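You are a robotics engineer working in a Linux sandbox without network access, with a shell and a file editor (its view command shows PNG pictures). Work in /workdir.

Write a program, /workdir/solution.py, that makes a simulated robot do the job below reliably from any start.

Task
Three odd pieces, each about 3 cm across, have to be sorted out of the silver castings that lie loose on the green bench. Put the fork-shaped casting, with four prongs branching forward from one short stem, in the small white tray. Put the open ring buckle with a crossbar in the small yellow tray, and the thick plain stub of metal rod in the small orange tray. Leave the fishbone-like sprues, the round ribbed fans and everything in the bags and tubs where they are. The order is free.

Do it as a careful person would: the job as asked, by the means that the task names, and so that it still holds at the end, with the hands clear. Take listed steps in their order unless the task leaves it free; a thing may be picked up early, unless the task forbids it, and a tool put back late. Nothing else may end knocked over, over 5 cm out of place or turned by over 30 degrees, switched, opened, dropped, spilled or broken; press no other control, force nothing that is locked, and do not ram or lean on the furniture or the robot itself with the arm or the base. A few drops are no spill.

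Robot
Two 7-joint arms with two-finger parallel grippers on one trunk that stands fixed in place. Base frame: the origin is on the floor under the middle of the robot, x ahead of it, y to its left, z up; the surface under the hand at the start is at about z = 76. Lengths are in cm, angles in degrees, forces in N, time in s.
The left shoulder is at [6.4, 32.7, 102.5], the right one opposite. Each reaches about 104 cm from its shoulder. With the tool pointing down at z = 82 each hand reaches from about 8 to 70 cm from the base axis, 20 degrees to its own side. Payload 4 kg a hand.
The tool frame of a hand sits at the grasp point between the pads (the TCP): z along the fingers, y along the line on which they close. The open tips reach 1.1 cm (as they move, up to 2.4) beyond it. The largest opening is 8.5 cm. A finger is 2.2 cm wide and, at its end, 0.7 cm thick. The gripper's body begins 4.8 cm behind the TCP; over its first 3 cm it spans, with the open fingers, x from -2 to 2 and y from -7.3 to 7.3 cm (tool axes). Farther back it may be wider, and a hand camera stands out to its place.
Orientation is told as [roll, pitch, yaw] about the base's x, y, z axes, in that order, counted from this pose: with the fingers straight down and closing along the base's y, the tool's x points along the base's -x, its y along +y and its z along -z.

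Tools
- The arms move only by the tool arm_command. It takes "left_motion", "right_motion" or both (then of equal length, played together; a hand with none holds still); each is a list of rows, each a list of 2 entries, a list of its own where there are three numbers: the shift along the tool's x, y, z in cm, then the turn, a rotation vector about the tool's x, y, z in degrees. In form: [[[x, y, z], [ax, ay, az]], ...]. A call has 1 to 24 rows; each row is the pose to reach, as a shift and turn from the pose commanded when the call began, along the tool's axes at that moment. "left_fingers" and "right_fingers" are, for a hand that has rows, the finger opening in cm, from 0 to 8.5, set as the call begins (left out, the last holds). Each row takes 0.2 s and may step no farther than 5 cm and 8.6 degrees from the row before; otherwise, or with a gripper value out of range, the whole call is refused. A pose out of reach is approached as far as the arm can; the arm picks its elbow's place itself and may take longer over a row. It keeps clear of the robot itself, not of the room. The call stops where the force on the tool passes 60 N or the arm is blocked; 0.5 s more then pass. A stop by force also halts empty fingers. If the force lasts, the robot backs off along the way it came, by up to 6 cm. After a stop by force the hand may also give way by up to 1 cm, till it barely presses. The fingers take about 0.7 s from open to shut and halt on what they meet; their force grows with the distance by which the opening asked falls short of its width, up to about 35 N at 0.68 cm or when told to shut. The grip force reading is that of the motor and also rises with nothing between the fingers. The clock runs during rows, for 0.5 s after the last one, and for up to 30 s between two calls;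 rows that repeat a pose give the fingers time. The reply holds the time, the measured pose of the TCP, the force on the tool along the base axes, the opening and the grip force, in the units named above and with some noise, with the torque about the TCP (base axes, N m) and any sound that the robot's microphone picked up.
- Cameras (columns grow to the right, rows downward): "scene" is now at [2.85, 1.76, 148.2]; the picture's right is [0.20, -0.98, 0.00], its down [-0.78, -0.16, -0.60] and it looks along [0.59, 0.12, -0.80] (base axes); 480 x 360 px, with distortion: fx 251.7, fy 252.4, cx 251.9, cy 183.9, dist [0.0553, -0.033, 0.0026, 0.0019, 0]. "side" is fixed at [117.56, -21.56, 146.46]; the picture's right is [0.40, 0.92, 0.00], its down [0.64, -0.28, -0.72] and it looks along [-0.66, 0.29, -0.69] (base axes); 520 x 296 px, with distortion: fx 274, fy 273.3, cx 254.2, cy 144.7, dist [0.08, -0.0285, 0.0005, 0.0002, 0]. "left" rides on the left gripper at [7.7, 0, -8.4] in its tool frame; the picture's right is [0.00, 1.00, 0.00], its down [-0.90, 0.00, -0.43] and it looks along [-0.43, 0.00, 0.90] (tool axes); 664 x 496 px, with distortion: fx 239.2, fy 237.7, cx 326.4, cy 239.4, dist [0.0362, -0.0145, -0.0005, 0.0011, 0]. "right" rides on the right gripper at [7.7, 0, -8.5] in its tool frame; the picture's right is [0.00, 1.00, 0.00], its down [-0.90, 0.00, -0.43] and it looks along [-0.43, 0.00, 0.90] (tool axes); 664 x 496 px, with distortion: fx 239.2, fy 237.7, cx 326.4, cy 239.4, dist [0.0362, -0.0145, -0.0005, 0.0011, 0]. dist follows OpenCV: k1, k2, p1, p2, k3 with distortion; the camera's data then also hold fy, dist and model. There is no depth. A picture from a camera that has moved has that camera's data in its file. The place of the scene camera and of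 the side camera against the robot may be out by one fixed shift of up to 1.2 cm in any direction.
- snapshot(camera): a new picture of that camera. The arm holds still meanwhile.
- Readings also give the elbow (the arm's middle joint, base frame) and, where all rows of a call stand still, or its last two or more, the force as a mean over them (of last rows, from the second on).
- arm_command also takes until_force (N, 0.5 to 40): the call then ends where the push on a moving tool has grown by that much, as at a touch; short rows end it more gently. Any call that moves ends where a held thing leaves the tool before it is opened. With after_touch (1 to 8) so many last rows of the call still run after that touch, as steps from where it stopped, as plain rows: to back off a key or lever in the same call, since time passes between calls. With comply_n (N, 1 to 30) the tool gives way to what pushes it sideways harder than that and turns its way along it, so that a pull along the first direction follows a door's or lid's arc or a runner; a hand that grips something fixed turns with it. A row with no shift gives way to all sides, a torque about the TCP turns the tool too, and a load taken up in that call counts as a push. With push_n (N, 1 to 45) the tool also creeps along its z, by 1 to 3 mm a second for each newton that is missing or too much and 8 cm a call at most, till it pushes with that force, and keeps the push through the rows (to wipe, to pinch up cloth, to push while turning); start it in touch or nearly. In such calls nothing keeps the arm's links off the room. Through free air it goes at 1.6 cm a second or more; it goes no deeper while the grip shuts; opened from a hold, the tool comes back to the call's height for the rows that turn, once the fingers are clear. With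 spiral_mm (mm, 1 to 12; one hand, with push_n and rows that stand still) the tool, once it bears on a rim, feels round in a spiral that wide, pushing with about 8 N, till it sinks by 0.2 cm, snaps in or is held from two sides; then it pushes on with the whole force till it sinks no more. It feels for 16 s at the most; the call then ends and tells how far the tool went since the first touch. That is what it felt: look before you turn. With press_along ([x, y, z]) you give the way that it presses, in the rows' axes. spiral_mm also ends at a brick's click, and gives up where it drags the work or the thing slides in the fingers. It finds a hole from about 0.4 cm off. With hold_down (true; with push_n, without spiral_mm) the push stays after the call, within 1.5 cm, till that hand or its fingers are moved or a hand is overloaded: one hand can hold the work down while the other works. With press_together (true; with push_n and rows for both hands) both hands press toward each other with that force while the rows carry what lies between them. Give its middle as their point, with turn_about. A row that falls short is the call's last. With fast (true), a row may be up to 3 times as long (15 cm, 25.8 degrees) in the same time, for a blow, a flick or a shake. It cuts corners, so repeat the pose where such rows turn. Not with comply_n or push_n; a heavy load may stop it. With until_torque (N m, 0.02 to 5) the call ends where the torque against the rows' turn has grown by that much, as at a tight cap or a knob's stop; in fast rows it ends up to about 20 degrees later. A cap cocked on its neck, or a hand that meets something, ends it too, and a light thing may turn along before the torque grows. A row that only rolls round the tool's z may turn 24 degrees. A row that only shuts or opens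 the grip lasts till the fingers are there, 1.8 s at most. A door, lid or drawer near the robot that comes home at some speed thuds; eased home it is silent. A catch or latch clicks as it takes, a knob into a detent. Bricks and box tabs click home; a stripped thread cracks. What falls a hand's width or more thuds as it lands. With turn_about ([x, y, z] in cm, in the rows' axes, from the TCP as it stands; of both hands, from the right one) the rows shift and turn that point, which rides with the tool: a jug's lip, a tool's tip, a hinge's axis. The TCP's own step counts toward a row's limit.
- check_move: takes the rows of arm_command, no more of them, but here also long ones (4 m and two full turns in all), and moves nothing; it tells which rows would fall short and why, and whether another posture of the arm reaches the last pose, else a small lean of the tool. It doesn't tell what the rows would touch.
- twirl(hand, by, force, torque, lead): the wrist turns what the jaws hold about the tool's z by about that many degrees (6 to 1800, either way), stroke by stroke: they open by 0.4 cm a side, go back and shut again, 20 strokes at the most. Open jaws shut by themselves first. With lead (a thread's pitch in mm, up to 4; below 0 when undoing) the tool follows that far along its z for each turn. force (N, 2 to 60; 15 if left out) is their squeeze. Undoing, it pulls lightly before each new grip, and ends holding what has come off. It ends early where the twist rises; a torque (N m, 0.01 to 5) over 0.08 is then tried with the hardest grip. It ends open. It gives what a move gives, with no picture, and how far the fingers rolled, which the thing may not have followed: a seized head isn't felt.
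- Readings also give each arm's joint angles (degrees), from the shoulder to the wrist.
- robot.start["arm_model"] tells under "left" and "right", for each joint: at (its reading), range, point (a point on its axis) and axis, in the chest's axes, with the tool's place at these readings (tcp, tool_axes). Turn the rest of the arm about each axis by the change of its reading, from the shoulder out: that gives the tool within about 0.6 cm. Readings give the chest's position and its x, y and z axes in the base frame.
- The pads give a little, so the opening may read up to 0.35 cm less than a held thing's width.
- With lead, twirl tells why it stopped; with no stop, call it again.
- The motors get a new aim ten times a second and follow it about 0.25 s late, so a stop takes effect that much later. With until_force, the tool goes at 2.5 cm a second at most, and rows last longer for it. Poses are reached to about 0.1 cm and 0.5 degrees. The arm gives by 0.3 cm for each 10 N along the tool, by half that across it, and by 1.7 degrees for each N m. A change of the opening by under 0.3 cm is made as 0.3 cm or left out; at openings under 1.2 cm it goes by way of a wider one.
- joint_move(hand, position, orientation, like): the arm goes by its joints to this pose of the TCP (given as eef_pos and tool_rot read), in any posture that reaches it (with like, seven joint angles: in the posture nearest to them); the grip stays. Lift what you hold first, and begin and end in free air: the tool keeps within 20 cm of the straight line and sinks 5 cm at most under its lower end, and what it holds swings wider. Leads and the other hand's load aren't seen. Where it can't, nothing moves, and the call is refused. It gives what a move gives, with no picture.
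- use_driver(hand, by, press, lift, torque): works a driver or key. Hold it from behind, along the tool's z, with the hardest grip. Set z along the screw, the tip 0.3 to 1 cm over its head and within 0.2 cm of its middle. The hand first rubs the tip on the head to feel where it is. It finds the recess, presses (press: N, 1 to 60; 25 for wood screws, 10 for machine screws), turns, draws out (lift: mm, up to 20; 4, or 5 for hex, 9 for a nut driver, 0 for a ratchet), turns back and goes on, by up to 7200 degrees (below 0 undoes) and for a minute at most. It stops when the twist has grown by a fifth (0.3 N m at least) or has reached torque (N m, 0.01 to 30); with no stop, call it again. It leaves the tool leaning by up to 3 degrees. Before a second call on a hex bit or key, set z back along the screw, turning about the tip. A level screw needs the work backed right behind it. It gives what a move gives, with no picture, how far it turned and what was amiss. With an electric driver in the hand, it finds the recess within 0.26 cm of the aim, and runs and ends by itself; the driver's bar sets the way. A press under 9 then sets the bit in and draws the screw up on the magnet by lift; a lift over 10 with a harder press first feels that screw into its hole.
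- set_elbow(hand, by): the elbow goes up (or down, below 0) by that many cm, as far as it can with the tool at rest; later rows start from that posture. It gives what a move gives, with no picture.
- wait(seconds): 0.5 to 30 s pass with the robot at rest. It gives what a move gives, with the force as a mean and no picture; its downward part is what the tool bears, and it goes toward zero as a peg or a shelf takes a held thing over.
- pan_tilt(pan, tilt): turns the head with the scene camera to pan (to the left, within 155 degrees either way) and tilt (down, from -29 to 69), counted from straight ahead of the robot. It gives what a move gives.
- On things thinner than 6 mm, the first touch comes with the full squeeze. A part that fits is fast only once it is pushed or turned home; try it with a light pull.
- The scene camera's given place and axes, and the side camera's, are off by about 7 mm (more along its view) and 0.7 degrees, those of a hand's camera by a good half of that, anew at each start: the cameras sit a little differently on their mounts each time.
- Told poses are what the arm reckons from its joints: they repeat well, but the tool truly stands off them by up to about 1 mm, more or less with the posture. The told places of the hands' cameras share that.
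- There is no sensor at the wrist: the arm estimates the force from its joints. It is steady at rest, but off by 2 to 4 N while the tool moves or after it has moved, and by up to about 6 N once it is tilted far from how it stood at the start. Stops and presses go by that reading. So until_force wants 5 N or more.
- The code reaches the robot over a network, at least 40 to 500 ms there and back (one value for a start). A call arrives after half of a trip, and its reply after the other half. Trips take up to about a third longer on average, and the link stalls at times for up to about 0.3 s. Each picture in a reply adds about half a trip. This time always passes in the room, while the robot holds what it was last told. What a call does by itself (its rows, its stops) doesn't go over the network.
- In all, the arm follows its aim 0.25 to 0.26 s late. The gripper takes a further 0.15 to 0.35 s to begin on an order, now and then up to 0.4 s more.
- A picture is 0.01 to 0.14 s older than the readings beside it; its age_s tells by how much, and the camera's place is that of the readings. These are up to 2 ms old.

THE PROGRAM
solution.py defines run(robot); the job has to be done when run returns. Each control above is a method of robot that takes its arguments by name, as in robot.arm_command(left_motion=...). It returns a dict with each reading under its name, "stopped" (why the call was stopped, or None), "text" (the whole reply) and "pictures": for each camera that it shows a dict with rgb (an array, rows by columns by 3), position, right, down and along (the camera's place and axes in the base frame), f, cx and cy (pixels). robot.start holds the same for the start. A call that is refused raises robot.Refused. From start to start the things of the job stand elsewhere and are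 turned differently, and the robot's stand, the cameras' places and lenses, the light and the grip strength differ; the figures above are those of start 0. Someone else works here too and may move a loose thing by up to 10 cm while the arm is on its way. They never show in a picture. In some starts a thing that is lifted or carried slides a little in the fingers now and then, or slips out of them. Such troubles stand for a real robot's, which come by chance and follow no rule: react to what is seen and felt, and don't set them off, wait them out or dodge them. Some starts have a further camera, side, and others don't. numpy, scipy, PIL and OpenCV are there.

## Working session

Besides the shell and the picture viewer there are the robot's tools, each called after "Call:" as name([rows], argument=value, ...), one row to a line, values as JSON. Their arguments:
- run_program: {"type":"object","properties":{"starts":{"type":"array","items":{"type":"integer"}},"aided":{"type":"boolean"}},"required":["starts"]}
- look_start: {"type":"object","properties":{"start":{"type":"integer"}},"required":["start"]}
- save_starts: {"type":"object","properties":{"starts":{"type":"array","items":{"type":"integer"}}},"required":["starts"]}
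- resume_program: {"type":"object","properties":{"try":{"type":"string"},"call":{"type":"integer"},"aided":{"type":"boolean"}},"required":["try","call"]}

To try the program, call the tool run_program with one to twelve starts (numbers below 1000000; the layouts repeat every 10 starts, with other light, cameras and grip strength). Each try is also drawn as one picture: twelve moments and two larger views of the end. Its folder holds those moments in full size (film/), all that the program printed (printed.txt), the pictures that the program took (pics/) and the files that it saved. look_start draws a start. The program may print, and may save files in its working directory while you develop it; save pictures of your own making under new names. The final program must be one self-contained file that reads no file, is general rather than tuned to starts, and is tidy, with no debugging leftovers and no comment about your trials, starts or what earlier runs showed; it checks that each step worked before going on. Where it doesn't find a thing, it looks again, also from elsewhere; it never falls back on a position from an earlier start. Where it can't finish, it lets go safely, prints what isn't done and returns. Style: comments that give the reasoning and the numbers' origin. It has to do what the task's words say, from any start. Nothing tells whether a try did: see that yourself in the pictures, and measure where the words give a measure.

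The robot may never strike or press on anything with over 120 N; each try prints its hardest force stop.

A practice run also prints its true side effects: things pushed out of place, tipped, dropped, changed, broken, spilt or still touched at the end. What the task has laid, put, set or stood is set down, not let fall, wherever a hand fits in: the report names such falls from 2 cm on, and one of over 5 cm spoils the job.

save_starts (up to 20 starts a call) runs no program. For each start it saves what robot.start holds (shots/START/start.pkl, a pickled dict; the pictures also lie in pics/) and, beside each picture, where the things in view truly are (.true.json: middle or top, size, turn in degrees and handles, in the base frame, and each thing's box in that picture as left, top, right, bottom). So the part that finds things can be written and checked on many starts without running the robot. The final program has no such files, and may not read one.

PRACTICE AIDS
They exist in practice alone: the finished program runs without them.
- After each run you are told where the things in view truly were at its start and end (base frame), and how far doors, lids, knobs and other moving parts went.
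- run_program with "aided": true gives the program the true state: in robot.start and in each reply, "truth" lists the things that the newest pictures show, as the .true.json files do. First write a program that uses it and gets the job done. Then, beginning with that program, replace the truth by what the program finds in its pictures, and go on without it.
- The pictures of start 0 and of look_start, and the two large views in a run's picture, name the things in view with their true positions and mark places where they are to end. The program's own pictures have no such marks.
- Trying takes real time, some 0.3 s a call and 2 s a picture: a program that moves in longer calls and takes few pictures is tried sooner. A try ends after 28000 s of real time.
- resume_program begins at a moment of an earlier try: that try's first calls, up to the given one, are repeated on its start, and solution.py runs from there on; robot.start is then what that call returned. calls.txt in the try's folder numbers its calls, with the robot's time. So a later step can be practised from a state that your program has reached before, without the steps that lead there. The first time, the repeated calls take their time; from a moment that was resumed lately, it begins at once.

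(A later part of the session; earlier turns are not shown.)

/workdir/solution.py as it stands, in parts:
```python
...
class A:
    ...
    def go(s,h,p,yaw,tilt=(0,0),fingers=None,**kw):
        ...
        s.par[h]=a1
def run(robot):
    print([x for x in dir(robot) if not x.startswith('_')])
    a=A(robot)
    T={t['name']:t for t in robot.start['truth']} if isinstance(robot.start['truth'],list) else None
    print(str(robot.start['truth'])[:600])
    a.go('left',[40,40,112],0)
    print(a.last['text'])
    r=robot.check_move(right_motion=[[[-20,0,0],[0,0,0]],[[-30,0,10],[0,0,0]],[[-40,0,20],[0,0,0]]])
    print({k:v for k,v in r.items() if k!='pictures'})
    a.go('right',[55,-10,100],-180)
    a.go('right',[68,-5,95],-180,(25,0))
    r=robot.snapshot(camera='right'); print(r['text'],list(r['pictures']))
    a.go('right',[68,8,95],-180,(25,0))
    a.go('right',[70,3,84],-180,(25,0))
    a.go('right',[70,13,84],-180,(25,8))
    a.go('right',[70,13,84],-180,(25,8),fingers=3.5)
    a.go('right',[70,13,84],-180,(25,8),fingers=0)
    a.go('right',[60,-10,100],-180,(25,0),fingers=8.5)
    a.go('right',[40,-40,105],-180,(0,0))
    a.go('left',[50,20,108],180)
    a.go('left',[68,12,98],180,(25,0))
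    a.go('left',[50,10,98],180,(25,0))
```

```bash
cd /workdir; ls -R runs/002_start0 | head -50; head -c 5000 runs/002_start0/printed.txt; cat runs/002_start0/calls.txt | cut -c1-200
```

```text
runs/002_start0:
calls.txt
film
film.png
pics
printed.txt
solution.py

runs/002_start0/film:
00_0s.png
01_0s.png
02_6s.png
03_6s.png
04_14s.png
05_14s.png
06_20s.png
07_20s.png
08_28s.png
09_28s.png
10_32s.png
11_32s.png

runs/002_start0/pics:
000_left.json
000_left.png
000_right.json
000_right.png
000_scene.json
000_scene.png
000_side.json
000_side.png
007_right.json
007_right.png
['Refused', 'start']
[{'name': 'four-prong sprue', 'centre': [72.4, 15.4, 76.2], 'size': [2.6, 1.9, 0.4], 'yaw': 174.0, 'tilt': 0, 'foot_top_z': [76.0, 76.4]}, {'name': 'sorting tray', 'centre': [47.0, 22.7, 77.6], 'size': [13.0, 9.0, 3.2], 'yaw': 114.0, 'tilt': 0, 'foot_top_z': [76.0, 79.2]}, {'name': 'runner stub', 'centre': [75.5, 13.5, 76.3], 'size': [3.0, 0.9, 0.7], 'yaw': -87.0, 'tilt': 0, 'foot_top_z': [76.0, 76.7]}, {'name': 'sorting tray', 'centre': [84.0, -8.0, 77.6], 'size': [13.0, 9.0, 3.2], 'yaw': 0.0, 'tilt': 0, 'foot_top_z': [76.0, 79.2]}, {'name': 'ring buckle', 'centre': [74.3, 3.2, 76.2], 'size':
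go left [ 40.  40. 112.] 0 (0, 0) -> [39.99, 39.97, 112.04] [-0.2, -0.2, 0.0] [110.2, -42.7, 66.0, 89.7, 40.1, 106.0, 141.8] None [] 1.2 1.8
time_s: 1.2
left_eef_pos: [39.99, 39.97, 112.04]
left_tool_rot: [-0.2, -0.2, 0.0]
left_force: [-0.6, 1.4, 0.8]
left_wrist_torque: [-0.11, 0.02, -0.06]
left_grip_width: 8.52
left_grasp_force: 0.1
left_joint angles: [110.2, -42.7, 66.0, 89.7, 40.1, 106.0, 141.8]
left_elbow: [16.61, 59.11, 133.79]
right_eef_pos: [44.67, -10.88, 103.48]
right_tool_rot: [0.0, 0.0, 0.0]
right_force: [0.8, 0.5, -0.1]
right_wrist_torque: [-0.06, 0.22, -0.05]
right_grip_width: 8.52
right_grasp_force: 0.1
right_joint angles: [10.5, 22.1, -28.1, 83.9, 10.5, 76.6, 140.8]
right_elbow: [21.4, -30.8, 141.61]
left joints allow a turn about the tool's z of: [40.0, -360.0]
chest position: [0.01, 0.01, 102.47]
chest axes: [[1.0, 0.0001, 0.0], [-0.0001, 1.0, 0.0], [0.0, 0.0, 1.0]]
head pan, tilt: [11.8, 52.9]
{'stopped': None, 'text': 'right hand would fall short: row 2, 3 (row 2: joint 4 at its end (1 is at the shoulder); short by 4.0 cm and 0.0 degrees; no clear posture reaches the last pose from here; it does with the tool turned by [0.0, -30.0, 0.0] degrees about the base axes)', 'right hand would fall short': 'row 2, 3 (row 2: joint 4 at its end (1 is at the shoulder); short by 4.0 cm and 0.0 degrees; no clear posture reaches the last pose from here; it does with the tool turned by [0.0, -30.0, 0.0] degrees about the base axes)', 'truth': [{'name': 'four-prong sprue', 'centre': [72.4, 15.4, 76.2], 'size': [2.6, 1.9, 0.4], 'yaw': 174.0, 'tilt': 0, 'foot_top_z': [76.0, 76.4]}, {'name': 'sorting tray', 'centre': [47.0, 22.7, 77.6], 'size': [13.0, 9.0, 3.2], 'yaw': 114.0, 'tilt': 0, 'foot_top_z': [76.0, 79.2]}, {'name': 'runner stub', 'centre': [75.5, 13.5, 76.3], 'size':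 [3.0, 0.9, 0.7], 'yaw': -87.0, 'tilt': 0, 'foot_top_z': [76.0, 76.7]}, {'name': 'sorting tray', 'centre': [84.0, -8.0, 77.6], 'size': [13.0, 9.0, 3.2], 'yaw': 0.0, 'tilt': 0, 'foot_top_z': [76.0, 79.2]}, {'name': 'ring buckle', 'centre': [74.3, 3.2, 76.2], 'size': [2.4, 2.0, 0.4], 'yaw': -93.0, 'tilt': 0, 'foot_top_z': [76.0, 76.4]}, {'name': 'sorting tray', 'centre': [84.4, 6.9, 77.6], 'size': [13.0, 9.0, 3.2], 'yaw': -174.0, 'tilt': 0, 'foot_top_z': [76.0, 79.2]}, {'name': 'long stud sprue', 'centre': [51.7, -11.2, 77.7], 'size': [3.6, 2.1, 0.4], 'yaw': -162.0, 'tilt': 27, 'foot_top_z': [76.7, 78.7]}, {'name': 'short hoop sprue', 'centre': [48.1, -7.4, 76.8], 'size': [3.4, 2.3, 0.4], 'yaw': -175.0, 'tilt': 13, 'foot_top_z': [76.2, 77.5]}, {'name': 'bud sprue', 'centre': [45.1, -7.3, 76.5], 'size': [3.3, 1.7, 0.4], 'yaw': 31.0, 'tilt': 13, 'foot_top_z': [76.0, 77.1]}, {'name': 'hoop sprue', 'centre': [53.3, -12.6, 77.7], 'size': [4.5, 2.3, 0.4], 'yaw': -30.0, 'tilt': 27, 'foot_top_z': [76.8, 78.6]}, {'name': 'hoop sprue', 'centre': [50.7, -14.1, 77.1], 'size': [4.5, 2.3, 0.4], 'yaw': -97.0, 'tilt': 15, 'foot_top_z': [76.3, 77.9]}, {'name': 'short hoop sprue', 'centre': [48.7, -13.1, 76.6], 'size': [3.4, 2.3, 0.4], 'yaw': 12.0, 'tilt': 16, 'foot_top_z': [76.0, 77.3]}, {'name': 'short hoop sprue', 'centre': [50.8, -16.5, 77.4], 'size': [3.4, 2.3, 0.4], 'yaw': -51.0, 'tilt': 19, 'foot_top_z': [76.8, 78.0]}, {'name': 'short hoop sprue', 'centre': [46.7, -4.0, 77.0], 'size': [3.4, 2.3, 0.4], 'yaw': 46.0, 'tilt': 18, 'foot_top_z': [76.4, 77.6]}, {'name': 'short hoop sprue', 'centre': [48.8, -10.5, 76.2], 'size': [3.4, 2.3, 0.4], 'yaw': -13.0, 'tilt': 0, 'foot_top_z': [76.0, 76.4]}, {'name': 'hoop sprue', 'centre': [47.7, -6.3, 76.4], 'size': [4.5, 2.3, 0.4], 'yaw': -66.0, 'tilt':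 13, 'foot_top_z': [76.0, 76.9]}]}
go right [ 55. -10. 100.] -180 (0, 0) -> [54.13, -10.11, 100.27] [0.0, 0.1, -165.1] [29.8, 32.4, 8.1, 70.3, -4.5, 77.6, -7.1] None [] 6.4 5.3
go right [ 55. -10. 100.] -180 (0, 0) -> [55.01, -9.98, 99.99] [-0.1, -0.2, -179.7] [32.1, 33.9, 13.2, 68.4, -7.7, 78.6, -19.2] None [] 7.5 2.1
go right [68. -5. 95.] -180 (25, 0) -> [68.07, -5.09, 94.96] [0.0, 25.1, 179.8] [39.2, 40.7, 18.2, 72.0, -0.4, 46.2, -27.5] None [] 9.8 2.8
taken ['right']
go right [68.  8. 95.] -180 (25, 0) -> [68.0, 8.03, 95.02] [0.2, 25.1, 179.8] [47.3, 52.0, 19.6, 49.2, -0.1, 60.3, -37.8] None [] 11.4 2.0
go right [70.  3. 84.] -180 (25, 0) -> [69.91, 3.07, 84.0] [0.1, 25.1, -179.6] [43.2, 55.5, 17.9, 63.2, -0.6, 41.7, -34.9] None [] 13.6 2.6
go right [71 1.2 s arm_command
2 1.4 s check_move
3 6.4 s arm_command
4 7.5 s arm_command
5 9.8 s arm_command
6 9.9 s snapshot
7 11.4 s arm_command
8 13.6 s arm_command
9 14.8 s arm_command
10 16.2 s arm_command
11 17.5 s arm_command
12 19.9 s arm_command
13 22.8 s arm_command
14 27.8 s arm_command
15 28.8 s arm_command
16 30.6 s arm_command
17 32.4 s arm_command
```

View /workdir/runs/002_start0/film.png

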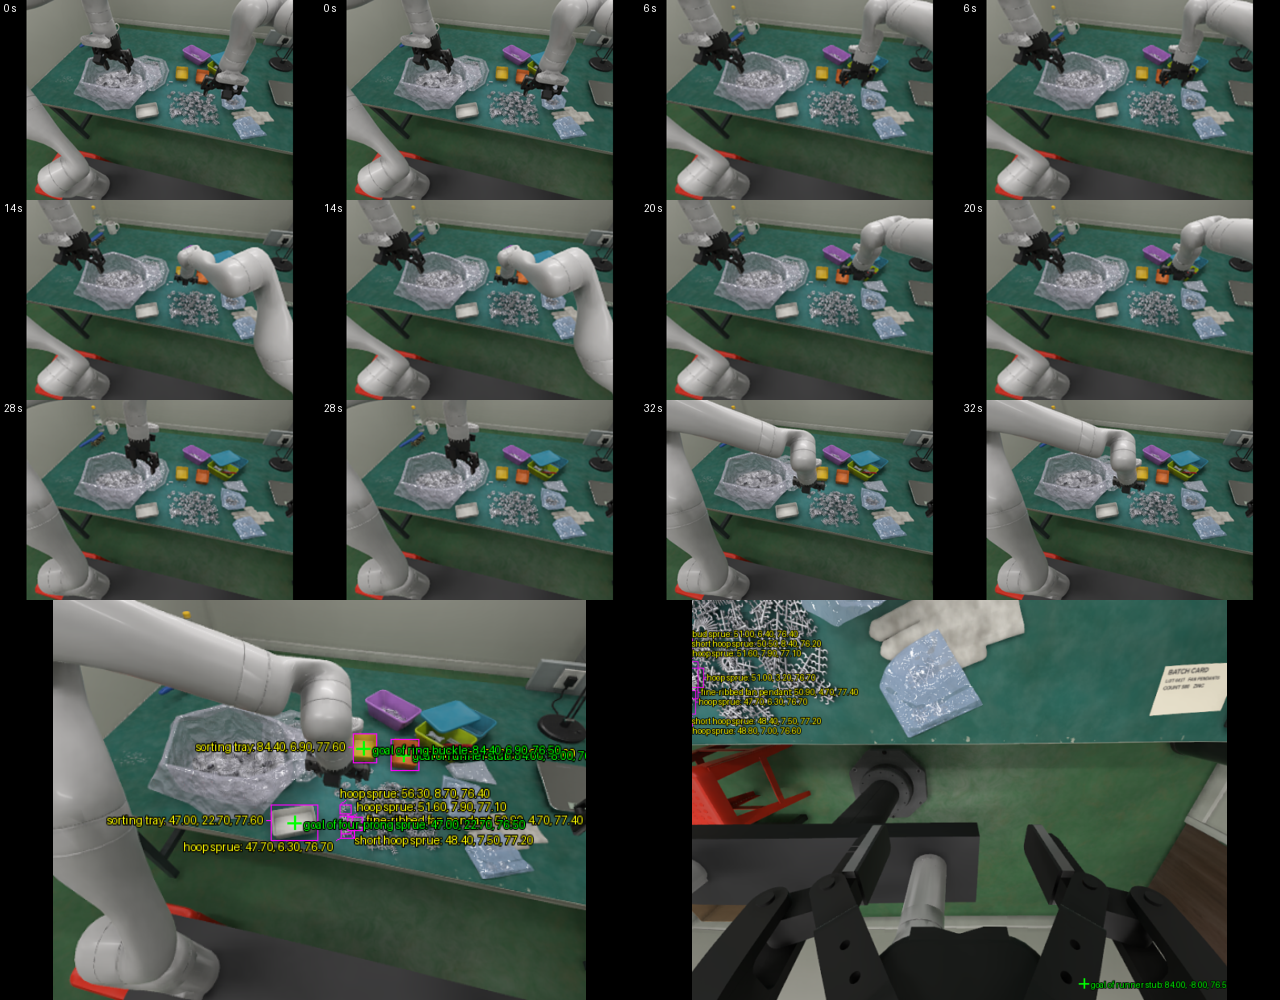

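View /workdir/runs/002_start0/pics/007_right.png

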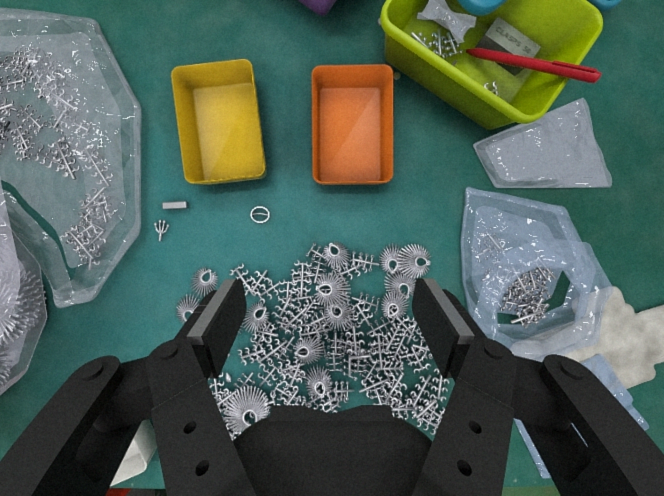

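```bash
cd /workdir; python3 - <<'EOF'
s=open('solution.py').read()
s=s[:s.index('def run(robot)')]+'''
def run(robot):
    a=A(robot); log=[]
    def snap(c,tag):
        r=robot.snapshot(camera=c)
        log.append(dict(tag=tag,cam=c,pic=r['pictures'][c],read={k:v for k,v in a.last.items() if k not in('pictures','text','truth')},truth=r.get('truth')))
    T={t['name']:np.array(t['centre']) for t in robot.start['truth']}
    trays=sorted([np.array(t['centre']) for t in robot.start['truth'] if t['name']=='sorting tray'],key=lambda p:p[1])
    o=trays[0][:2]-[84,-8]
    X=lambda x,y,z:[x+o[0],y+o[1],z]
    for c in ('left','right','scene','side'): 
        if c in robot.start['pictures']: log.append(dict(tag='start',cam=c,pic=robot.start['pictures'][c],read={k:v for k,v in a.last.items() if k not in('pictures','text','truth')},truth=robot.start['truth']))
    a.go('left',[40,45,110],0)
    a.go('right',[55,-10,100],0); snap('right','yaw0')
    a.go('right',[55,-10,100],-90); snap('right','yaw90')
    a.go('right',[55,-10,100],-180); snap('right','yaw180')
    for x,y in((68,-8),(68,8),(52,12),(52,-6)):
        a.go('right',X(x,y,95),-180,(25,0)); snap('right','survey')
    for n in ('ring buckle','four-prong sprue','runner stub'):
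        p=T[n]
        a.go('right',[p[0]-3,p[1]-1,85],-180,(28,0),fingers=4); snap('right',n)
    snap('left','hand'); snap('side','hand'); snap('scene','hand')
    a.go('right',X(66,0,95),-180,(25,0),fingers=2); snap('right','w2')
    a.go('right',X(60,0,100),-180,(25,0),fingers=.8); snap('right','w.8')
    a.go('right',[45,-45,105],-180,(0,0),fingers=8.5)
    a.go('left',[50,15,105],0); snap('left','yaw0')
    a.go('left',[50,10,105],90); snap('left','yaw90')
    a.go('left',[50,10,105],180); snap('left','yaw180')
    for x,y in((68,10),(68,-4),(46,18)):
        a.go('left',X(x,y,96),180,(25,0)); snap('left','survey')
    pickle.dump(log,open('log.pkl','wb'))
'''
open('solution.py','w').write(s)
EOF
```

```text
(no output)
```

Call:
run_program(starts=[0,8], aided=true)

```text
start 0: the program ran to its end; ended at 49 s after 41 calls; force stops 0; side effects: none; picture: runs/003_start0/film.png
truly, at the start (base frame, cm): four-prong sprue middle [72.4, 15.4, 76.2], turned 174.0 degrees; sorting tray middle [47.0, 22.7, 77.6], turned 114.0 degrees; runner stub middle [75.5, 13.5, 76.3], turned -87.0 degrees; sorting tray middle [84.0, -8.0, 77.6], turned 0.0 degrees; ring buckle middle [74.3, 3.2, 76.2], turned -93.0 degrees; sorting tray middle [84.4, 6.9, 77.6], turned -174.0 degrees; long stud sprue middle [51.7, -11.2, 77.7], turned -162.0 degrees; short hoop sprue middle [48.1, -7.4, 76.8], turned -175.0 degrees; bud sprue middle [45.1, -7.3, 76.5], turned 31.0 degrees; hoop sprue middle [53.3, -12.6, 77.7], turned -30.0 degrees; hoop sprue middle [50.7, -14.1, 77.1], turned -97.0 degrees; short hoop sprue middle [48.7, -13.1, 76.6], turned 12.0 degrees; short hoop sprue middle [50.8, -16.5, 77.4], turned -51.0 degrees; short hoop sprue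 middle [46.7, -4.0, 77.0], turned 46.0 degrees; short hoop sprue middle [48.8, -10.5, 76.2], turned -13.0 degrees; hoop sprue middle [47.7, -6.3, 76.4], turned -66.0 degrees
truly, at the end (base frame, cm): four-prong sprue middle [72.4, 15.4, 76.2], turned 174.0 degrees; sorting tray middle [47.0, 22.7, 77.6], turned 114.0 degrees; runner stub middle [75.5, 13.5, 76.3], turned -87.0 degrees; sorting tray middle [84.0, -8.0, 77.6], turned 0.0 degrees; ring buckle middle [74.3, 3.2, 76.2], turned -93.0 degrees; sorting tray middle [84.4, 6.9, 77.6], turned -174.0 degrees; short hoop sprue middle [48.4, 7.5, 77.2], turned 62.0 degrees; hoop sprue middle [51.6, 7.9, 77.1], turned -58.0 degrees; short hoop sprue middle [50.5, 8.4, 76.2], turned -18.0 degrees; hoop sprue middle [48.8, 7.0, 76.6], turned -22.0 degrees; hoop sprue middle [47.7, 6.3, 76.7], turned -49.0 degrees; short hoop sprue middle [53.1, 8.7, 76.4], turned -169.0 degrees; bud sprue middle [51.0, 6.4, 76.4], turned -162.0 degrees; fine-ribbed fan pendant middle [50.9, 4.7, 77.4], turned -151.0 degrees; drop charm middle [54.0, 7.3, 76.2], turned 17.0 degrees; hoop sprue middle [56.3, 8.7, 76.4], turned -33.0 degrees
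] [0.1, 0.1, -90.1] [21.9, 33.9, -5.9, 68.2, 3.3, 77.9, 62.5] None [] 6.7 3.5
go right [ 55. -10. 100.] -180 (0, 0) -> [55.04, -9.95, 100.01] [0.1, 0.0, -180.0] [33.4, 34.0, 15.5, 68.5, -8.6, 78.6, -18.7] None [] 9.9 2.9
go right [68. -8. 95.] -180 (25, 0) -> [67.95, -8.02, 95.07] [0.1, 25.0, -179.7] [37.6, 38.7, 19.4, 75.7, -2.6, 44.1, -23.0] None [] 11.7 1.9
go right [68.  8. 95.] -180 (25, 0) -> [68.02, 8.03, 94.94] [0.1, 25.1, 179.7] [48.5, 52.3, 23.2, 49.5, -3.7, 60.1, -36.2] None [] 13.5 2.1
go right [52. 12. 95.] -180 (25, 0) -> [52.02, 11.91, 95.09] [-0.2, 25.2, -179.8] [68.1, 40.4, 27.1, 74.4, 1.9, 51.3, -50.2] None [] 15.5 1.8
go right [52. -6. 95.] -180 (25, 0) -> [51.99, -5.99, 94.93] [0.1, 25.0, 179.8] [59.0, 24.8, 27.6, 102.1, 5.4, 35.1, -39.7] None [] 18.1 2.2
go right [71.3  2.2 85. ] -180 (28, 0) -> [71.21, 2.27, 85.13] [0.1, 27.9, -179.8] [44.7, 54.9, 22.0, 64.6, -3.5, 39.1, -32.8] None [] 20.9 2.5
go right [69.4 14.4 85. ] -180 (28, 0) -> [69.33, 14.4, 84.84] [-0.2, 28.1, 179.9] [51.7, 64.6, 24.5, 43.2, -3.5, 53.3, -43.2] None [] 22.7 11.5
go right [72.5 12.5 85. ] -180 (28, 0) -> [72.54, 12.55, 85.12] [-0.2, 27.7, -180.0] [47.3, 66.7, 23.3, 37.1, -4.1, 56.2, -40.0] None [] 24.5 21.8
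go right [66.  0. 95.] -180 (25, 0) -> [66.08, -0.05, 94.93] [0.1, 25.2, -179.9] [46.2, 42.3, 22.0, 69.6, -1.9, 48.4, -31.2] None [] 27.7 12.2
go right [ 60.   0. 100.] -180 (25, 0) -> [59.96, 0.1, 99.99] [-0.2, 25.1, 179.8] [52.7, 33.5, 24.1, 76.4, 1.1, 51.4, -35.5] None [] 29.1 1.4
go right [ 45. -45. 105.] -180 (0, 0) -> [44.96, -45.05, 105.22] [-0.1, 0.0, 179.8] [6.2, 14.7, 30.9, 90.0, -7.8, 77.4, 25.5] None [] 32.4 3.7
go left [ 50.  15. 105.] 0 (0, 0) -> [49.87, 15.08, 105.08] [0.0, -0.1, 0.1] [159.7, -45.3, 93.7, 78.4, 45.5, 95.5, 121.1] None [] 35.3 3.9
go left [ 50.  10. 105.] 90 (0, 0) -> [49.99, 9.97, 104.99] [0.1, -0.2, 89.9] [173.6, -35.8, 119.8, 73.1, 30.6, 87.8, 40.3] None [] 38.6 4.8
go left [ 50.  10. 105.] 180 (0, 0) -> [49.99, 10.05, 104.94] [0.2, 0.2, -179.9] [173.8, -34.5, 122.2, 73.8, 28.8, 86.3, -48.4] None [] 41.8 3.4
go left [68. 10. 96.] 180 (25, 0) -> [67.95, 9.87, 96.06] [0.2, 24.7, 179.9] [175.3, -46.4, 125.3, 77.3, 59.3, 60.5, -58.9] None [] 44.1 2.8
go left [68. -4. 96.] 180 (25, 0) -> [68.04, 5.68, 95.99] [-0.1, 25.0, 180.0] [175.4, -63.9, 94.6, 72.9, 87.0, 84.2, -68.5] None [] 45.9 2.3
go left [46. 18. 96.] 180 (25, 0) -> [46.01, 17.91, 95.9] [-0.2, 25.0, 179.9] [149.3, -52.1, 76.5, 122.1, 76.4, 82.3, -96.5] None [] 48.9 3.5

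start 8: the program ran to its end; ended at 50 s after 41 calls; force stops 0; side effects: none; picture: runs/003_start8/film.png
truly, at the start (base frame, cm): four-prong sprue middle [73.1, -2.2, 76.2], turned -108.0 degrees; sorting tray middle [47.7, 15.3, 77.6], turned -84.0 degrees; runner stub middle [79.5, 9.3, 76.3], turned -92.0 degrees; sorting tray middle [84.0, -13.0, 77.6], turned 0.0 degrees; ring buckle middle [84.9, 9.5, 76.2], turned 55.0 degrees; sorting tray middle [85.9, -1.9, 77.6], turned -176.0 degrees; short hoop sprue middle [50.8, -21.5, 77.4], turned -51.0 degrees; hoop sprue middle [53.3, -17.6, 77.7], turned -30.0 degrees; long stud sprue middle [51.7, -16.2, 77.7], turned -162.0 degrees; hoop sprue middle [50.7, -19.1, 77.1], turned -97.0 degrees; hoop sprue middle [52.6, -21.3, 76.7], turned -39.0 degrees; hoop sprue middle [49.5, -23.4, 76.5], turned -126.0 degrees; short hoop sprue middle [48.7, -18.1, 76.6], turned 12.0 degrees; long stud sprue middle [50.7, -19.2, 76.5], turned 111.0 degrees; hoop sprue middle [53.5, -23.7, 76.5], turned -14.0 degrees; short hoop sprue middle [48.3, -22.7, 76.2], turned -120.0 degrees
truly, at the end (base frame, cm): four-prong sprue middle [73.1, -2.2, 76.2], turned -108.0 degrees; sorting tray middle [47.7, 15.3, 77.6], turned -84.0 degrees; runner stub middle [79.5, 9.3, 76.3], turned -92.0 degrees; sorting tray middle [84.0, -13.0, 77.6], turned 0.0 degrees; ring buckle middle [84.9, 9.5, 76.2], turned 55.0 degrees; sorting tray middle [85.9, -1.9, 77.6], turned -176.0 degrees; short hoop sprue middle [48.4, 2.5, 77.2], turned 62.0 degrees; hoop sprue middle [51.6, 2.9, 77.1], turned -58.0 degrees; short hoop sprue middle [50.5, 3.4, 76.2], turned -18.0 degrees; hoop sprue middle [48.8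, 2.0, 76.6], turned -22.0 degrees; hoop sprue middle [47.7, 1.2, 76.7], turned -49.0 degrees; short hoop sprue middle [53.1, 3.7, 76.4], turned -169.0 degrees; bud sprue middle [51.0, 1.4, 76.4], turned -163.0 degrees; fine-ribbed fan pendant middle [50.9, -0.3, 77.4], turned -151.0 degrees; drop charm middle [54.0, 2.3, 76.2], turned 17.0 degrees; hoop sprue middle [56.3, 3.7, 76.4], turned -33.0 degrees
01, 100.03] [-0.2, -0.1, -90.1] [10.8, 36.8, -27.7, 67.1, 16.4, 80.0, 53.4] None [] 8.0 4.1
go right [ 55. -10. 100.] -180 (0, 0) -> [54.92, -9.93, 99.96] [0.0, 0.3, 180.0] [21.8, 33.7, -6.3, 68.6, 3.7, 77.6, -27.8] None [] 11.2 3.1
go right [ 68. -13.  95.] -180 (25, 0) -> [68.06, -13.02, 94.96] [0.2, 24.7, -179.5] [21.8, 35.9, -0.2, 79.6, 13.6, 42.3, -29.9] None [] 12.7 2.1
go right [68.  3. 95.] -180 (25, 0) -> [68.07, 2.94, 95.13] [-0.1, 25.0, 179.9] [36.7, 46.3, 1.4, 59.0, 16.3, 55.1, -43.1] None [] 15.2 2.7
go right [52.  7. 95.] -180 (25, 0) -> [52.1, 7.16, 94.9] [-0.1, 25.2, 179.7] [54.1, 34.6, 6.0, 82.4, 21.1, 48.4, -62.0] None [] 17.7 2.2
go right [ 52. -11.  95.] -180 (25, 0) -> [51.9, -11.02, 94.99] [0.0, 24.9, -179.8] [37.9, 20.0, 5.8, 107.1, 20.5, 33.4, -47.8] None [] 19.4 1.7
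go right [81.9  8.5 85. ] -180 (28, 0) -> [80.91, 7.78, 85.38] [0.1, 28.3, 179.8] [34.1, 80.9, 3.1, 2.7, 13.0, 73.2, -35.6] None [] 23.6 4.2
go right [70.1 -3.2 85. ] -180 (28, 0) -> [70.02, -3.28, 85.04] [-0.1, 27.8, 179.9] [33.8, 49.0, 5.6, 75.2, 17.9, 33.0, -44.2] None [] 26.2 3.2
go right [76.5  8.3 85. ] -180 (28, 0) -> [76.48, 8.35, 84.91] [-0.2, 27.9, 179.9] [37.4, 67.2, 4.3, 34.8, 14.7, 56.0, -42.4] None [] 27.9 6.4
go right [66. -5. 95.] -180 (25, 0) -> [66.09, -5.03, 95.01] [-0.1, 25.4, -179.8] [32.3, 37.7, 2.9, 76.3, 15.1, 44.8, -38.8] None [] 30.9 10.0
go right [ 60.  -5. 100.] -180 (25, 0) -> [60.0, -4.88, 100.06] [0.1, 24.8, -180.0] [36.4, 28.9, 3.4, 81.9, 15.8, 49.5, -42.0] None [] 32.1 1.4
go right [ 45. -45. 105.] -180 (0, 0) -> [44.99, -45.05, 105.05] [0.0, 0.0, 179.8] [-10.8, 13.9, 8.6, 89.6, -2.2, 76.6, 19.4] None [] 35.1 3.0
go left [ 50.  15. 105.] 0 (0, 0) -> [50.04, 14.99, 104.92] [0.2, 0.2, 0.1] [-13.0, 38.4, -68.7, 74.7, 35.3, 89.6, 128.9] None [] 37.5 3.1
go left [ 50.  10. 105.] 90 (0, 0) -> [49.96, 9.97, 105.01] [-0.1, 0.0, 90.0] [2.9, 32.4, -45.0, 70.9, 22.4, 85.3, 45.1] None [] 40.8 3.6
go left [ 50.  10. 105.] 180 (0, 0) -> [49.99, 9.96, 105.05] [0.2, 0.0, 179.8] [13.3, 28.1, -24.1, 71.2, 10.9, 82.9, -36.0] None [] 43.9 3.6
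go left [68.  5. 96.] 180 (25, 0) -> [68.01, 5.14, 96.0] [0.0, 24.8, -179.9] [21.6, 40.9, -15.3, 69.9, 29.2, 51.9, -46.2] None [] 45.9 2.2
go left [68. -9. 96.] 180 (25, 0) -> [68.12, -8.98, 95.97] [-0.4, 25.3, -179.9] [36.6, 53.3, -12.2, 44.5, 29.6, 66.1, -50.7] None [] 47.4 1.8
go left [46. 13. 96.] 180 (25, 0) -> [46.01, 13.13, 95.96] [0.5, 24.9, 180.0] [24.4, 12.7, -13.5, 116.1, 31.3, 34.8, -60.3] None [] 49.9 2.7
```

```bash
cd /workdir; ls runs/003_start0 runs/003_start8; python3 -c "
import pickle,cv2,numpy as np
for st in (0,8):
    L=pickle.load(open(f'runs/003_start{st}/log.pkl','rb'))
    ims=[]
    for i,l in enumerate(L):
        im=cv2.resize(l['pic']['rgb'][:,:,::-1],(664,496)) if l['pic']['rgb'].shape[0]!=496 else l['pic']['rgb'][:,:,::-1].copy()
        cv2.putText(im,f\"{i} {l['cam']} {l['tag']}\",(10,30),0,.8,(0,255,255),2); ims.append(im)
    print(len(ims))
    sel=[11,12,13,14,15,16]
    cv2.imwrite(f'view/c{st}.png',np.vstack([np.hstack([ims[k] for k in sel[:3]]),np.hstack([ims[k] for k in sel[3:]])]))
    sel=[8,9,17,18,22,24]
    cv2.imwrite(f'view/d{st}.png',np.vstack([np.hstack([ims[k] for k in sel[:3]]),np.hstack([ims[k] for k in sel[3:]])]))
"
```

```text
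runs/003_start0:
calls.txt
film
film.png
log.pkl
pics
printed.txt
solution.py

runs/003_start8:
calls.txt
film
film.png
log.pkl
pics
printed.txt
solution.py
25
25
```

View /workdir/view/c0.png

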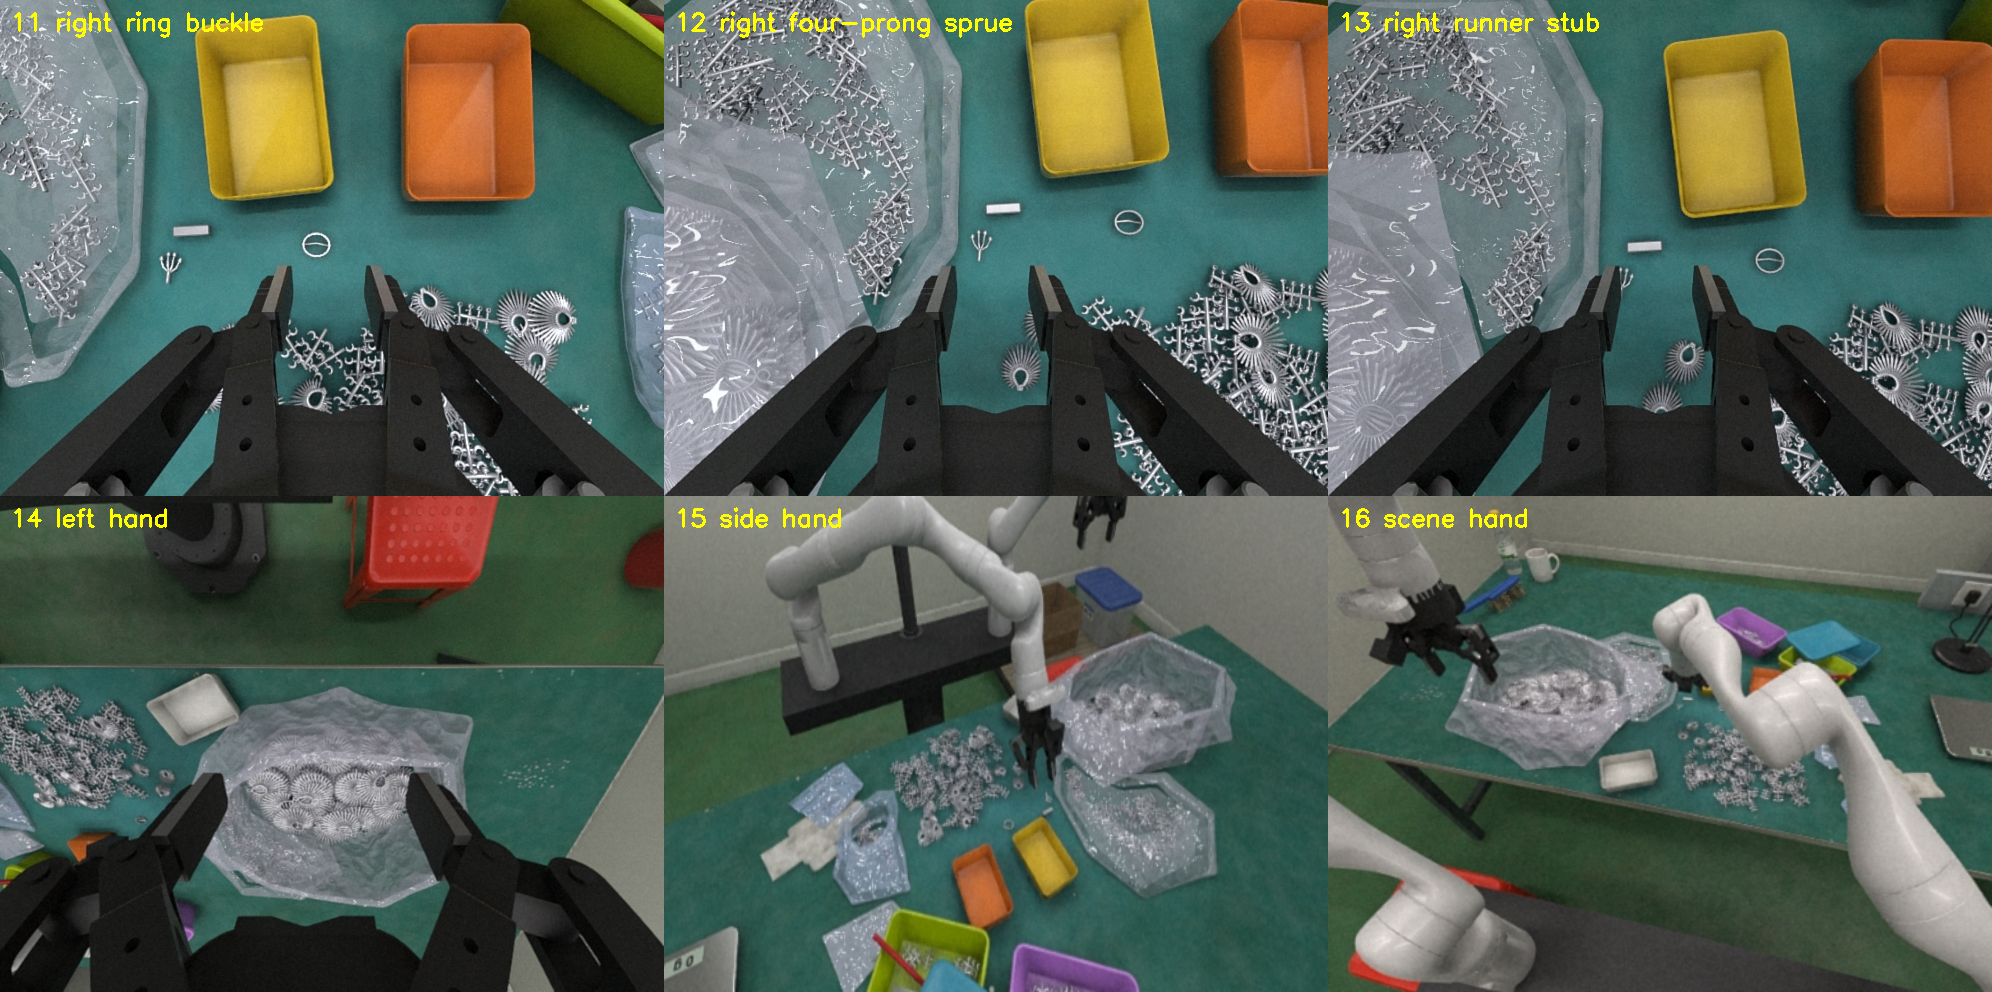

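View /workdir/view/d8.png

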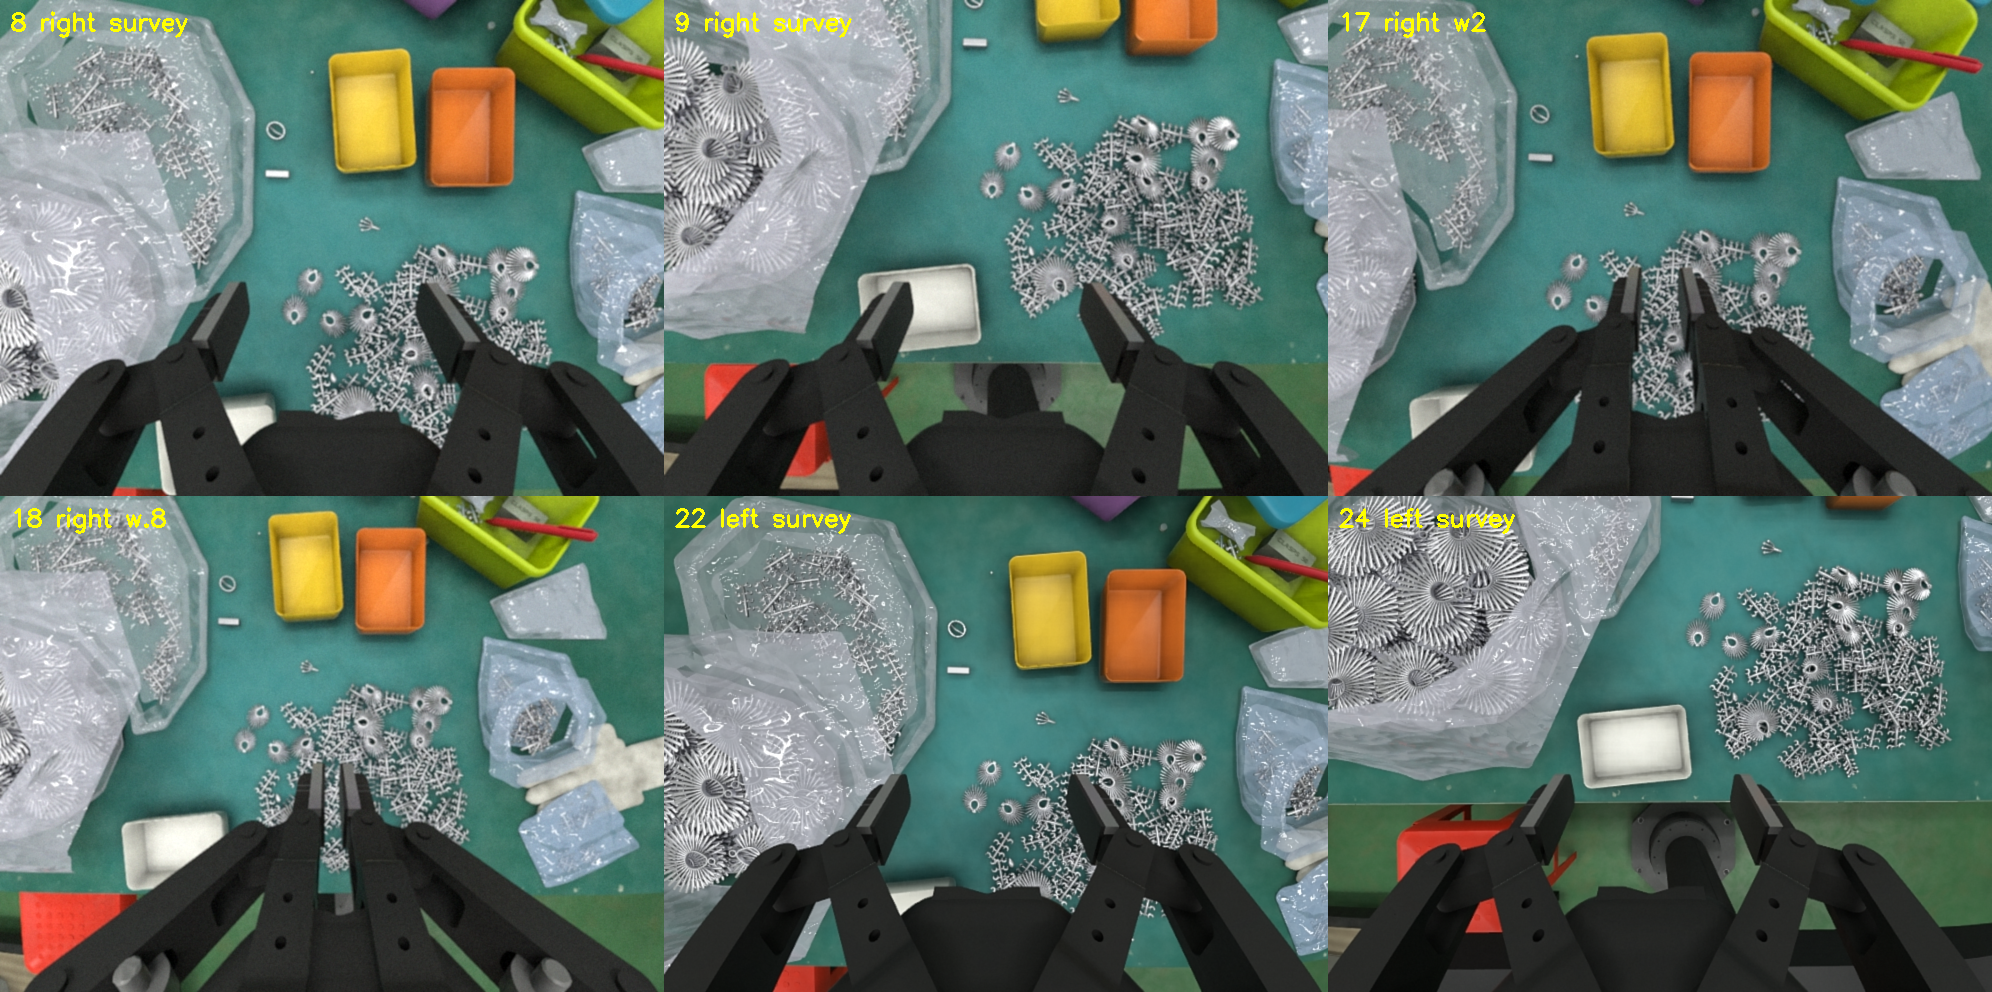

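```bash
cd /workdir; cat > lab.py <<'EOF'
import numpy as np, cv2, pickle
from scipy.spatial.transform import Rotation as Rot
from scipy.optimize import least_squares
R0=np.diag([-1.,1,-1])
class View:
    def __init__(s,pic,err=np.zeros(6)):
        s.rgb=pic['rgb']; s.p0=np.array(pic['position'],float)
        A=np.array([pic['right'],pic['down'],pic['along']],float).T
        u,_,v=np.linalg.svd(A); s.R0=u@v
        s.K=np.array([[pic['f'],0,pic['cx']],[0,pic.get('fy',pic['f']),pic['cy']],[0,0,1]]); s.d=np.array(pic['dist'],float)
        s.set(err)
    def set(s,e):
        s.p=s.p0+s.R0@e[:3]; s.R=s.R0@Rot.from_rotvec(e[3:6],degrees=True).as_matrix()
    def project(s,P):
        c=(np.asarray(P)-s.p)@s.R; z=np.maximum(c[...,2],1e-3); x=c[...,0]/z; y=c[...,1]/z
        r=np.minimum(x*x+y*y,4); k1,k2,p1,p2,k3=s.d; g=1+r*(k1+r*(k2+r*k3))
        u=(x*g+2*p1*x*y+p2*(r+2*x*x))*s.K[0,0]+s.K[0,2]; v=(y*g+p1*(r+2*y*y)+2*p2*x*y)*s.K[1,1]+s.K[1,2]
        return np.stack([u,v],-1)
    def norm(s,uv):
        n=cv2.undistortPointsIter(np.asarray(uv,float).reshape(-1,1,2),s.K,s.d,None,None,(3,20,1e-6))[:,0]
        return np.c_[n,np.ones(len(n))]
    def ortho(s,x0,x1,y0,y1,res,z,img=None):
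        X,Y=np.meshgrid(np.arange(x0,x1,res),np.arange(y0,y1,res),indexing='ij')
        uv=s.project(np.stack([X,Y,np.full_like(X,z)],-1)).astype(np.float32)
        return cv2.remap(s.rgb if img is None else img,uv[...,0],uv[...,1],cv2.INTER_CUBIC),uv
def calib(views,verbose=True):
    sift=cv2.SIFT_create(1500); F=[]
    for v in views:
        o,uv=v.ortho(30,100,-45,40,.1,76.5)
        g=cv2.cvtColor(o,cv2.COLOR_RGB2GRAY)
        m=cv2.erode(cv2.morphologyEx((o.max(2)>60).astype(np.uint8),cv2.MORPH_CLOSE,np.ones((7,7))),np.ones((13,13)))
        k,d=sift.detectAndCompute(g,m)
        xy=np.array([q.pt[::-1] for q in k])*.1+[30,-45]
        F.append((xy,d,v.norm(v.project(np.c_[xy,np.full(len(xy),76.5)]))))
    M=[]
    for i in range(len(views)):
        for j in range(i):
            mask=(np.linalg.norm(F[i][0][:,None]-F[j][0][None],axis=2)<3.5).astype(np.uint8)
            mm=cv2.BFMatcher().knnMatch(F[i][1],F[j][1],2,mask)
            g=[(m[0].queryIdx,m[0].trainIdx) for m in mm if len(m)==2 and m[0].distance<.7*m[1].distance and m[0].distance<250]
            if len(g)>5:
                g=np.array(g); M.append((i,j,F[i][2][g[:,0]],F[j][2][g[:,1]]))
    def tri(e):
        for v in views: v.set(e)
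        out=[];Ps=[]
        for i,j,a,b in M:
            A=a@views[i].R.T;B=b@views[j].R.T; A/=np.linalg.norm(A,axis=1)[:,None];B/=np.linalg.norm(B,axis=1)[:,None]
            t=views[j].p-views[i].p; n=np.cross(A,B); nn=np.linalg.norm(n,axis=1)+1e-9
            la=np.einsum('ij,ij->i',np.cross(t,B),n)/nn**2
            out.append(n@t/nn); Ps.append(views[i].p+A*la[:,None])
        return np.concatenate(out),np.concatenate(Ps)
    f=lambda e:np.r_[tri(e)[0]/.05,e[:3]/.4,e[3:]/.4]
    r=least_squares(f,np.zeros(6),loss='soft_l1')
    r=least_squares(f,r.x,loss='cauchy')
    d,P=tri(r.x)
    if verbose: print('n',len(d),'pairs',len(M),'e',r.x.round(2),'med',np.median(abs(d)).round(3),'z pct',np.percentile(P[abs(d)<.08,2],[2,5,10,25,50]).round(2), 'sd',np.sqrt(np.diag(np.linalg.inv(r.jac.T@r.jac))).round(3))
    return r.x
EOF
python3 - <<'EOF'
from lab import *
import time
for st in (0,8):
    L=pickle.load(open(f'runs/003_start{st}/log.pkl','rb'))
    for cam in ('right','left'):
        ls=[l for l in L if l['cam']==cam and l['tag']!='hand']
        t=time.time(); e=calib([View(l['pic']) for l in ls]); print(st,cam,time.time()-t)
        calib([View(l['pic']) for l in ls if l['tag'] in('start','survey')])
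        calib([View(l['pic']) for l in ls if l['tag'] in('start','survey','yaw90')])
        calib([View(l['pic']) for l in ls if l['tag'] in('yaw0','yaw180','yaw90')])
        if cam=='right':
            rows=[]
            for name in ('ring buckle','four-prong sprue','runner stub'):
                t=[t for t in L[0]['truth'] if t['name']==name][0]; c=t['centre']; row=[]
                for l in ls:
                    if l['tag'] in('start','yaw90','w2','w.8'): continue
                    o,_=View(l['pic'],e).ortho(c[0]-2,c[0]+2,c[1]-2,c[1]+2,.02,t['foot_top_z'][1]-.1)
                    o=o[:200,:200].copy(); cv2.circle(o,(100,100),2,(255,0,0),-1); row.append(o)
                rows.append(np.hstack(row))
            cv2.imwrite(f'view/o{st}.png',np.vstack(rows)[:,:,::-1])
cv2.imwrite('view/o.png',np.vstack([cv2.imread(f'view/o{s}.png') for s in (0,8)]))
EOF
```

```text
n 4983 pairs 69 e [-0.06  0.15 -0.17  0.   -0.06  0.22] med 0.029 z pct [75.99 76.11 76.2  76.36 76.58] sd [0.008 0.009 0.008 0.016 0.013 0.006]
0 right 11.191920757293701
n 491 pairs 10 e [ 0.    0.28 -0.28  0.12 -0.12  0.18] med 0.036 z pct [76.23 76.26 76.32 76.42 76.65] sd [0.028 0.174 0.758 0.049 0.041 0.014]
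n 1257 pairs 15 e [ 0.06  0.18  0.03  0.13 -0.23  0.18] med 0.027 z pct [75.74 75.92 75.99 76.12 76.37] sd [0.013 0.02  0.03  0.031 0.018 0.012]
n 400 pairs 3 e [ 0.07  8.59 -0.17 -0.11  0.01  0.04] med 0.018 z pct [112.2  112.22 112.25 112.29 112.32] sd [0.003 0.242 0.503 0.444 0.39  0.405]
n 1758 pairs 20 e [ 0.53  0.43  0.64  0.19  0.04 -0.03] med 0.027 z pct [75.99 76.09 76.17 76.34 76.57] sd [0.009 0.014 0.019 0.024 0.011 0.009]
0 left 4.593943357467651
n 487 pairs 5 e [ 0.42  0.68 -0.18  0.19  0.13 -0.03] med 0.018 z pct [76.68 76.8  76.88 77.08 77.37] sd [0.077 0.102 0.428 0.058 0.066 0.02 ]
n 660 pairs 9 e [ 0.61  0.46  0.49  0.22 -0.01 -0.03] med 0.025 z pct [76.01 76.12 76.2  76.35 76.6 ] sd [0.038 0.036 0.082 0.05  0.033 0.019]
n 377 pairs 3 e [ 0.5   0.66  0.11  0.18  0.19 -0.4 ] med 0.024 z pct [76.67 76.72 76.78 76.95 77.14] sd [0.03  0.214 0.447 0.068 0.081 0.151]
n 5208 pairs 65 e [-0.39  0.13 -0.16  0.55  0.23 -0.34] med 0.038 z pct [75.96 76.09 76.17 76.34 76.56] sd [0.008 0.01  0.008 0.017 0.014 0.007]
8 right 11.38706111907959
n 507 pairs 10 e [-0.44  0.12  0.07  0.65  0.27 -0.37] med 0.044 z pct [75.73 75.84 75.91 76.06 76.29] sd [0.037 0.102 0.403 0.063 0.05  0.016]
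n 1111 pairs 15 e [-0.37  0.15 -0.14  0.54  0.21 -0.41] med 0.036 z pct [75.88 76.04 76.13 76.28 76.52] sd [0.022 0.027 0.043 0.047 0.032 0.013]
n 485 pairs 3 e [ 2.000e-02 -1.780e+00  2.156e+01 -1.000e-02 -0.000e+00 -0.000e+00] med 0.003 z pct [88.21 88.22 88.22 88.23 88.24] sd [0.002 0.277 0.588 0.4   0.4   0.4  ]
n 1708 pairs 20 e [ 0.26  0.06 -1.22 -0.19  0.    0.06] med 0.043 z pct [75.62 75.81 75.95 76.19 76.44] sd [0.01  0.017 0.023 0.027 0.011 0.015]
8 left 4.452341556549072
n 295 pairs 5 e [ 0.03 -0.22  0.08 -0.37  0.11  0.23] med 0.04 z pct [74.83 75.   75.09 75.49 76.02] sd [0.076 0.104 0.417 0.069 0.055 0.035]
n 501 pairs 9 e [ 0.2  -0.06 -0.69 -0.29 -0.02  0.3 ] med 0.039 z pct [75.55 75.71 75.81 75.96 76.2 ] sd [0.025 0.035 0.088 0.059 0.022 0.031]
n 255 pairs 3 e [ 0.04 -0.27 -0.15 -0.22  0.42 -0.73] med 0.024 z pct [75.86 75.9  75.96 76.15 76.38] sd [0.04  0.235 0.467 0.082 0.103 0.194]
```

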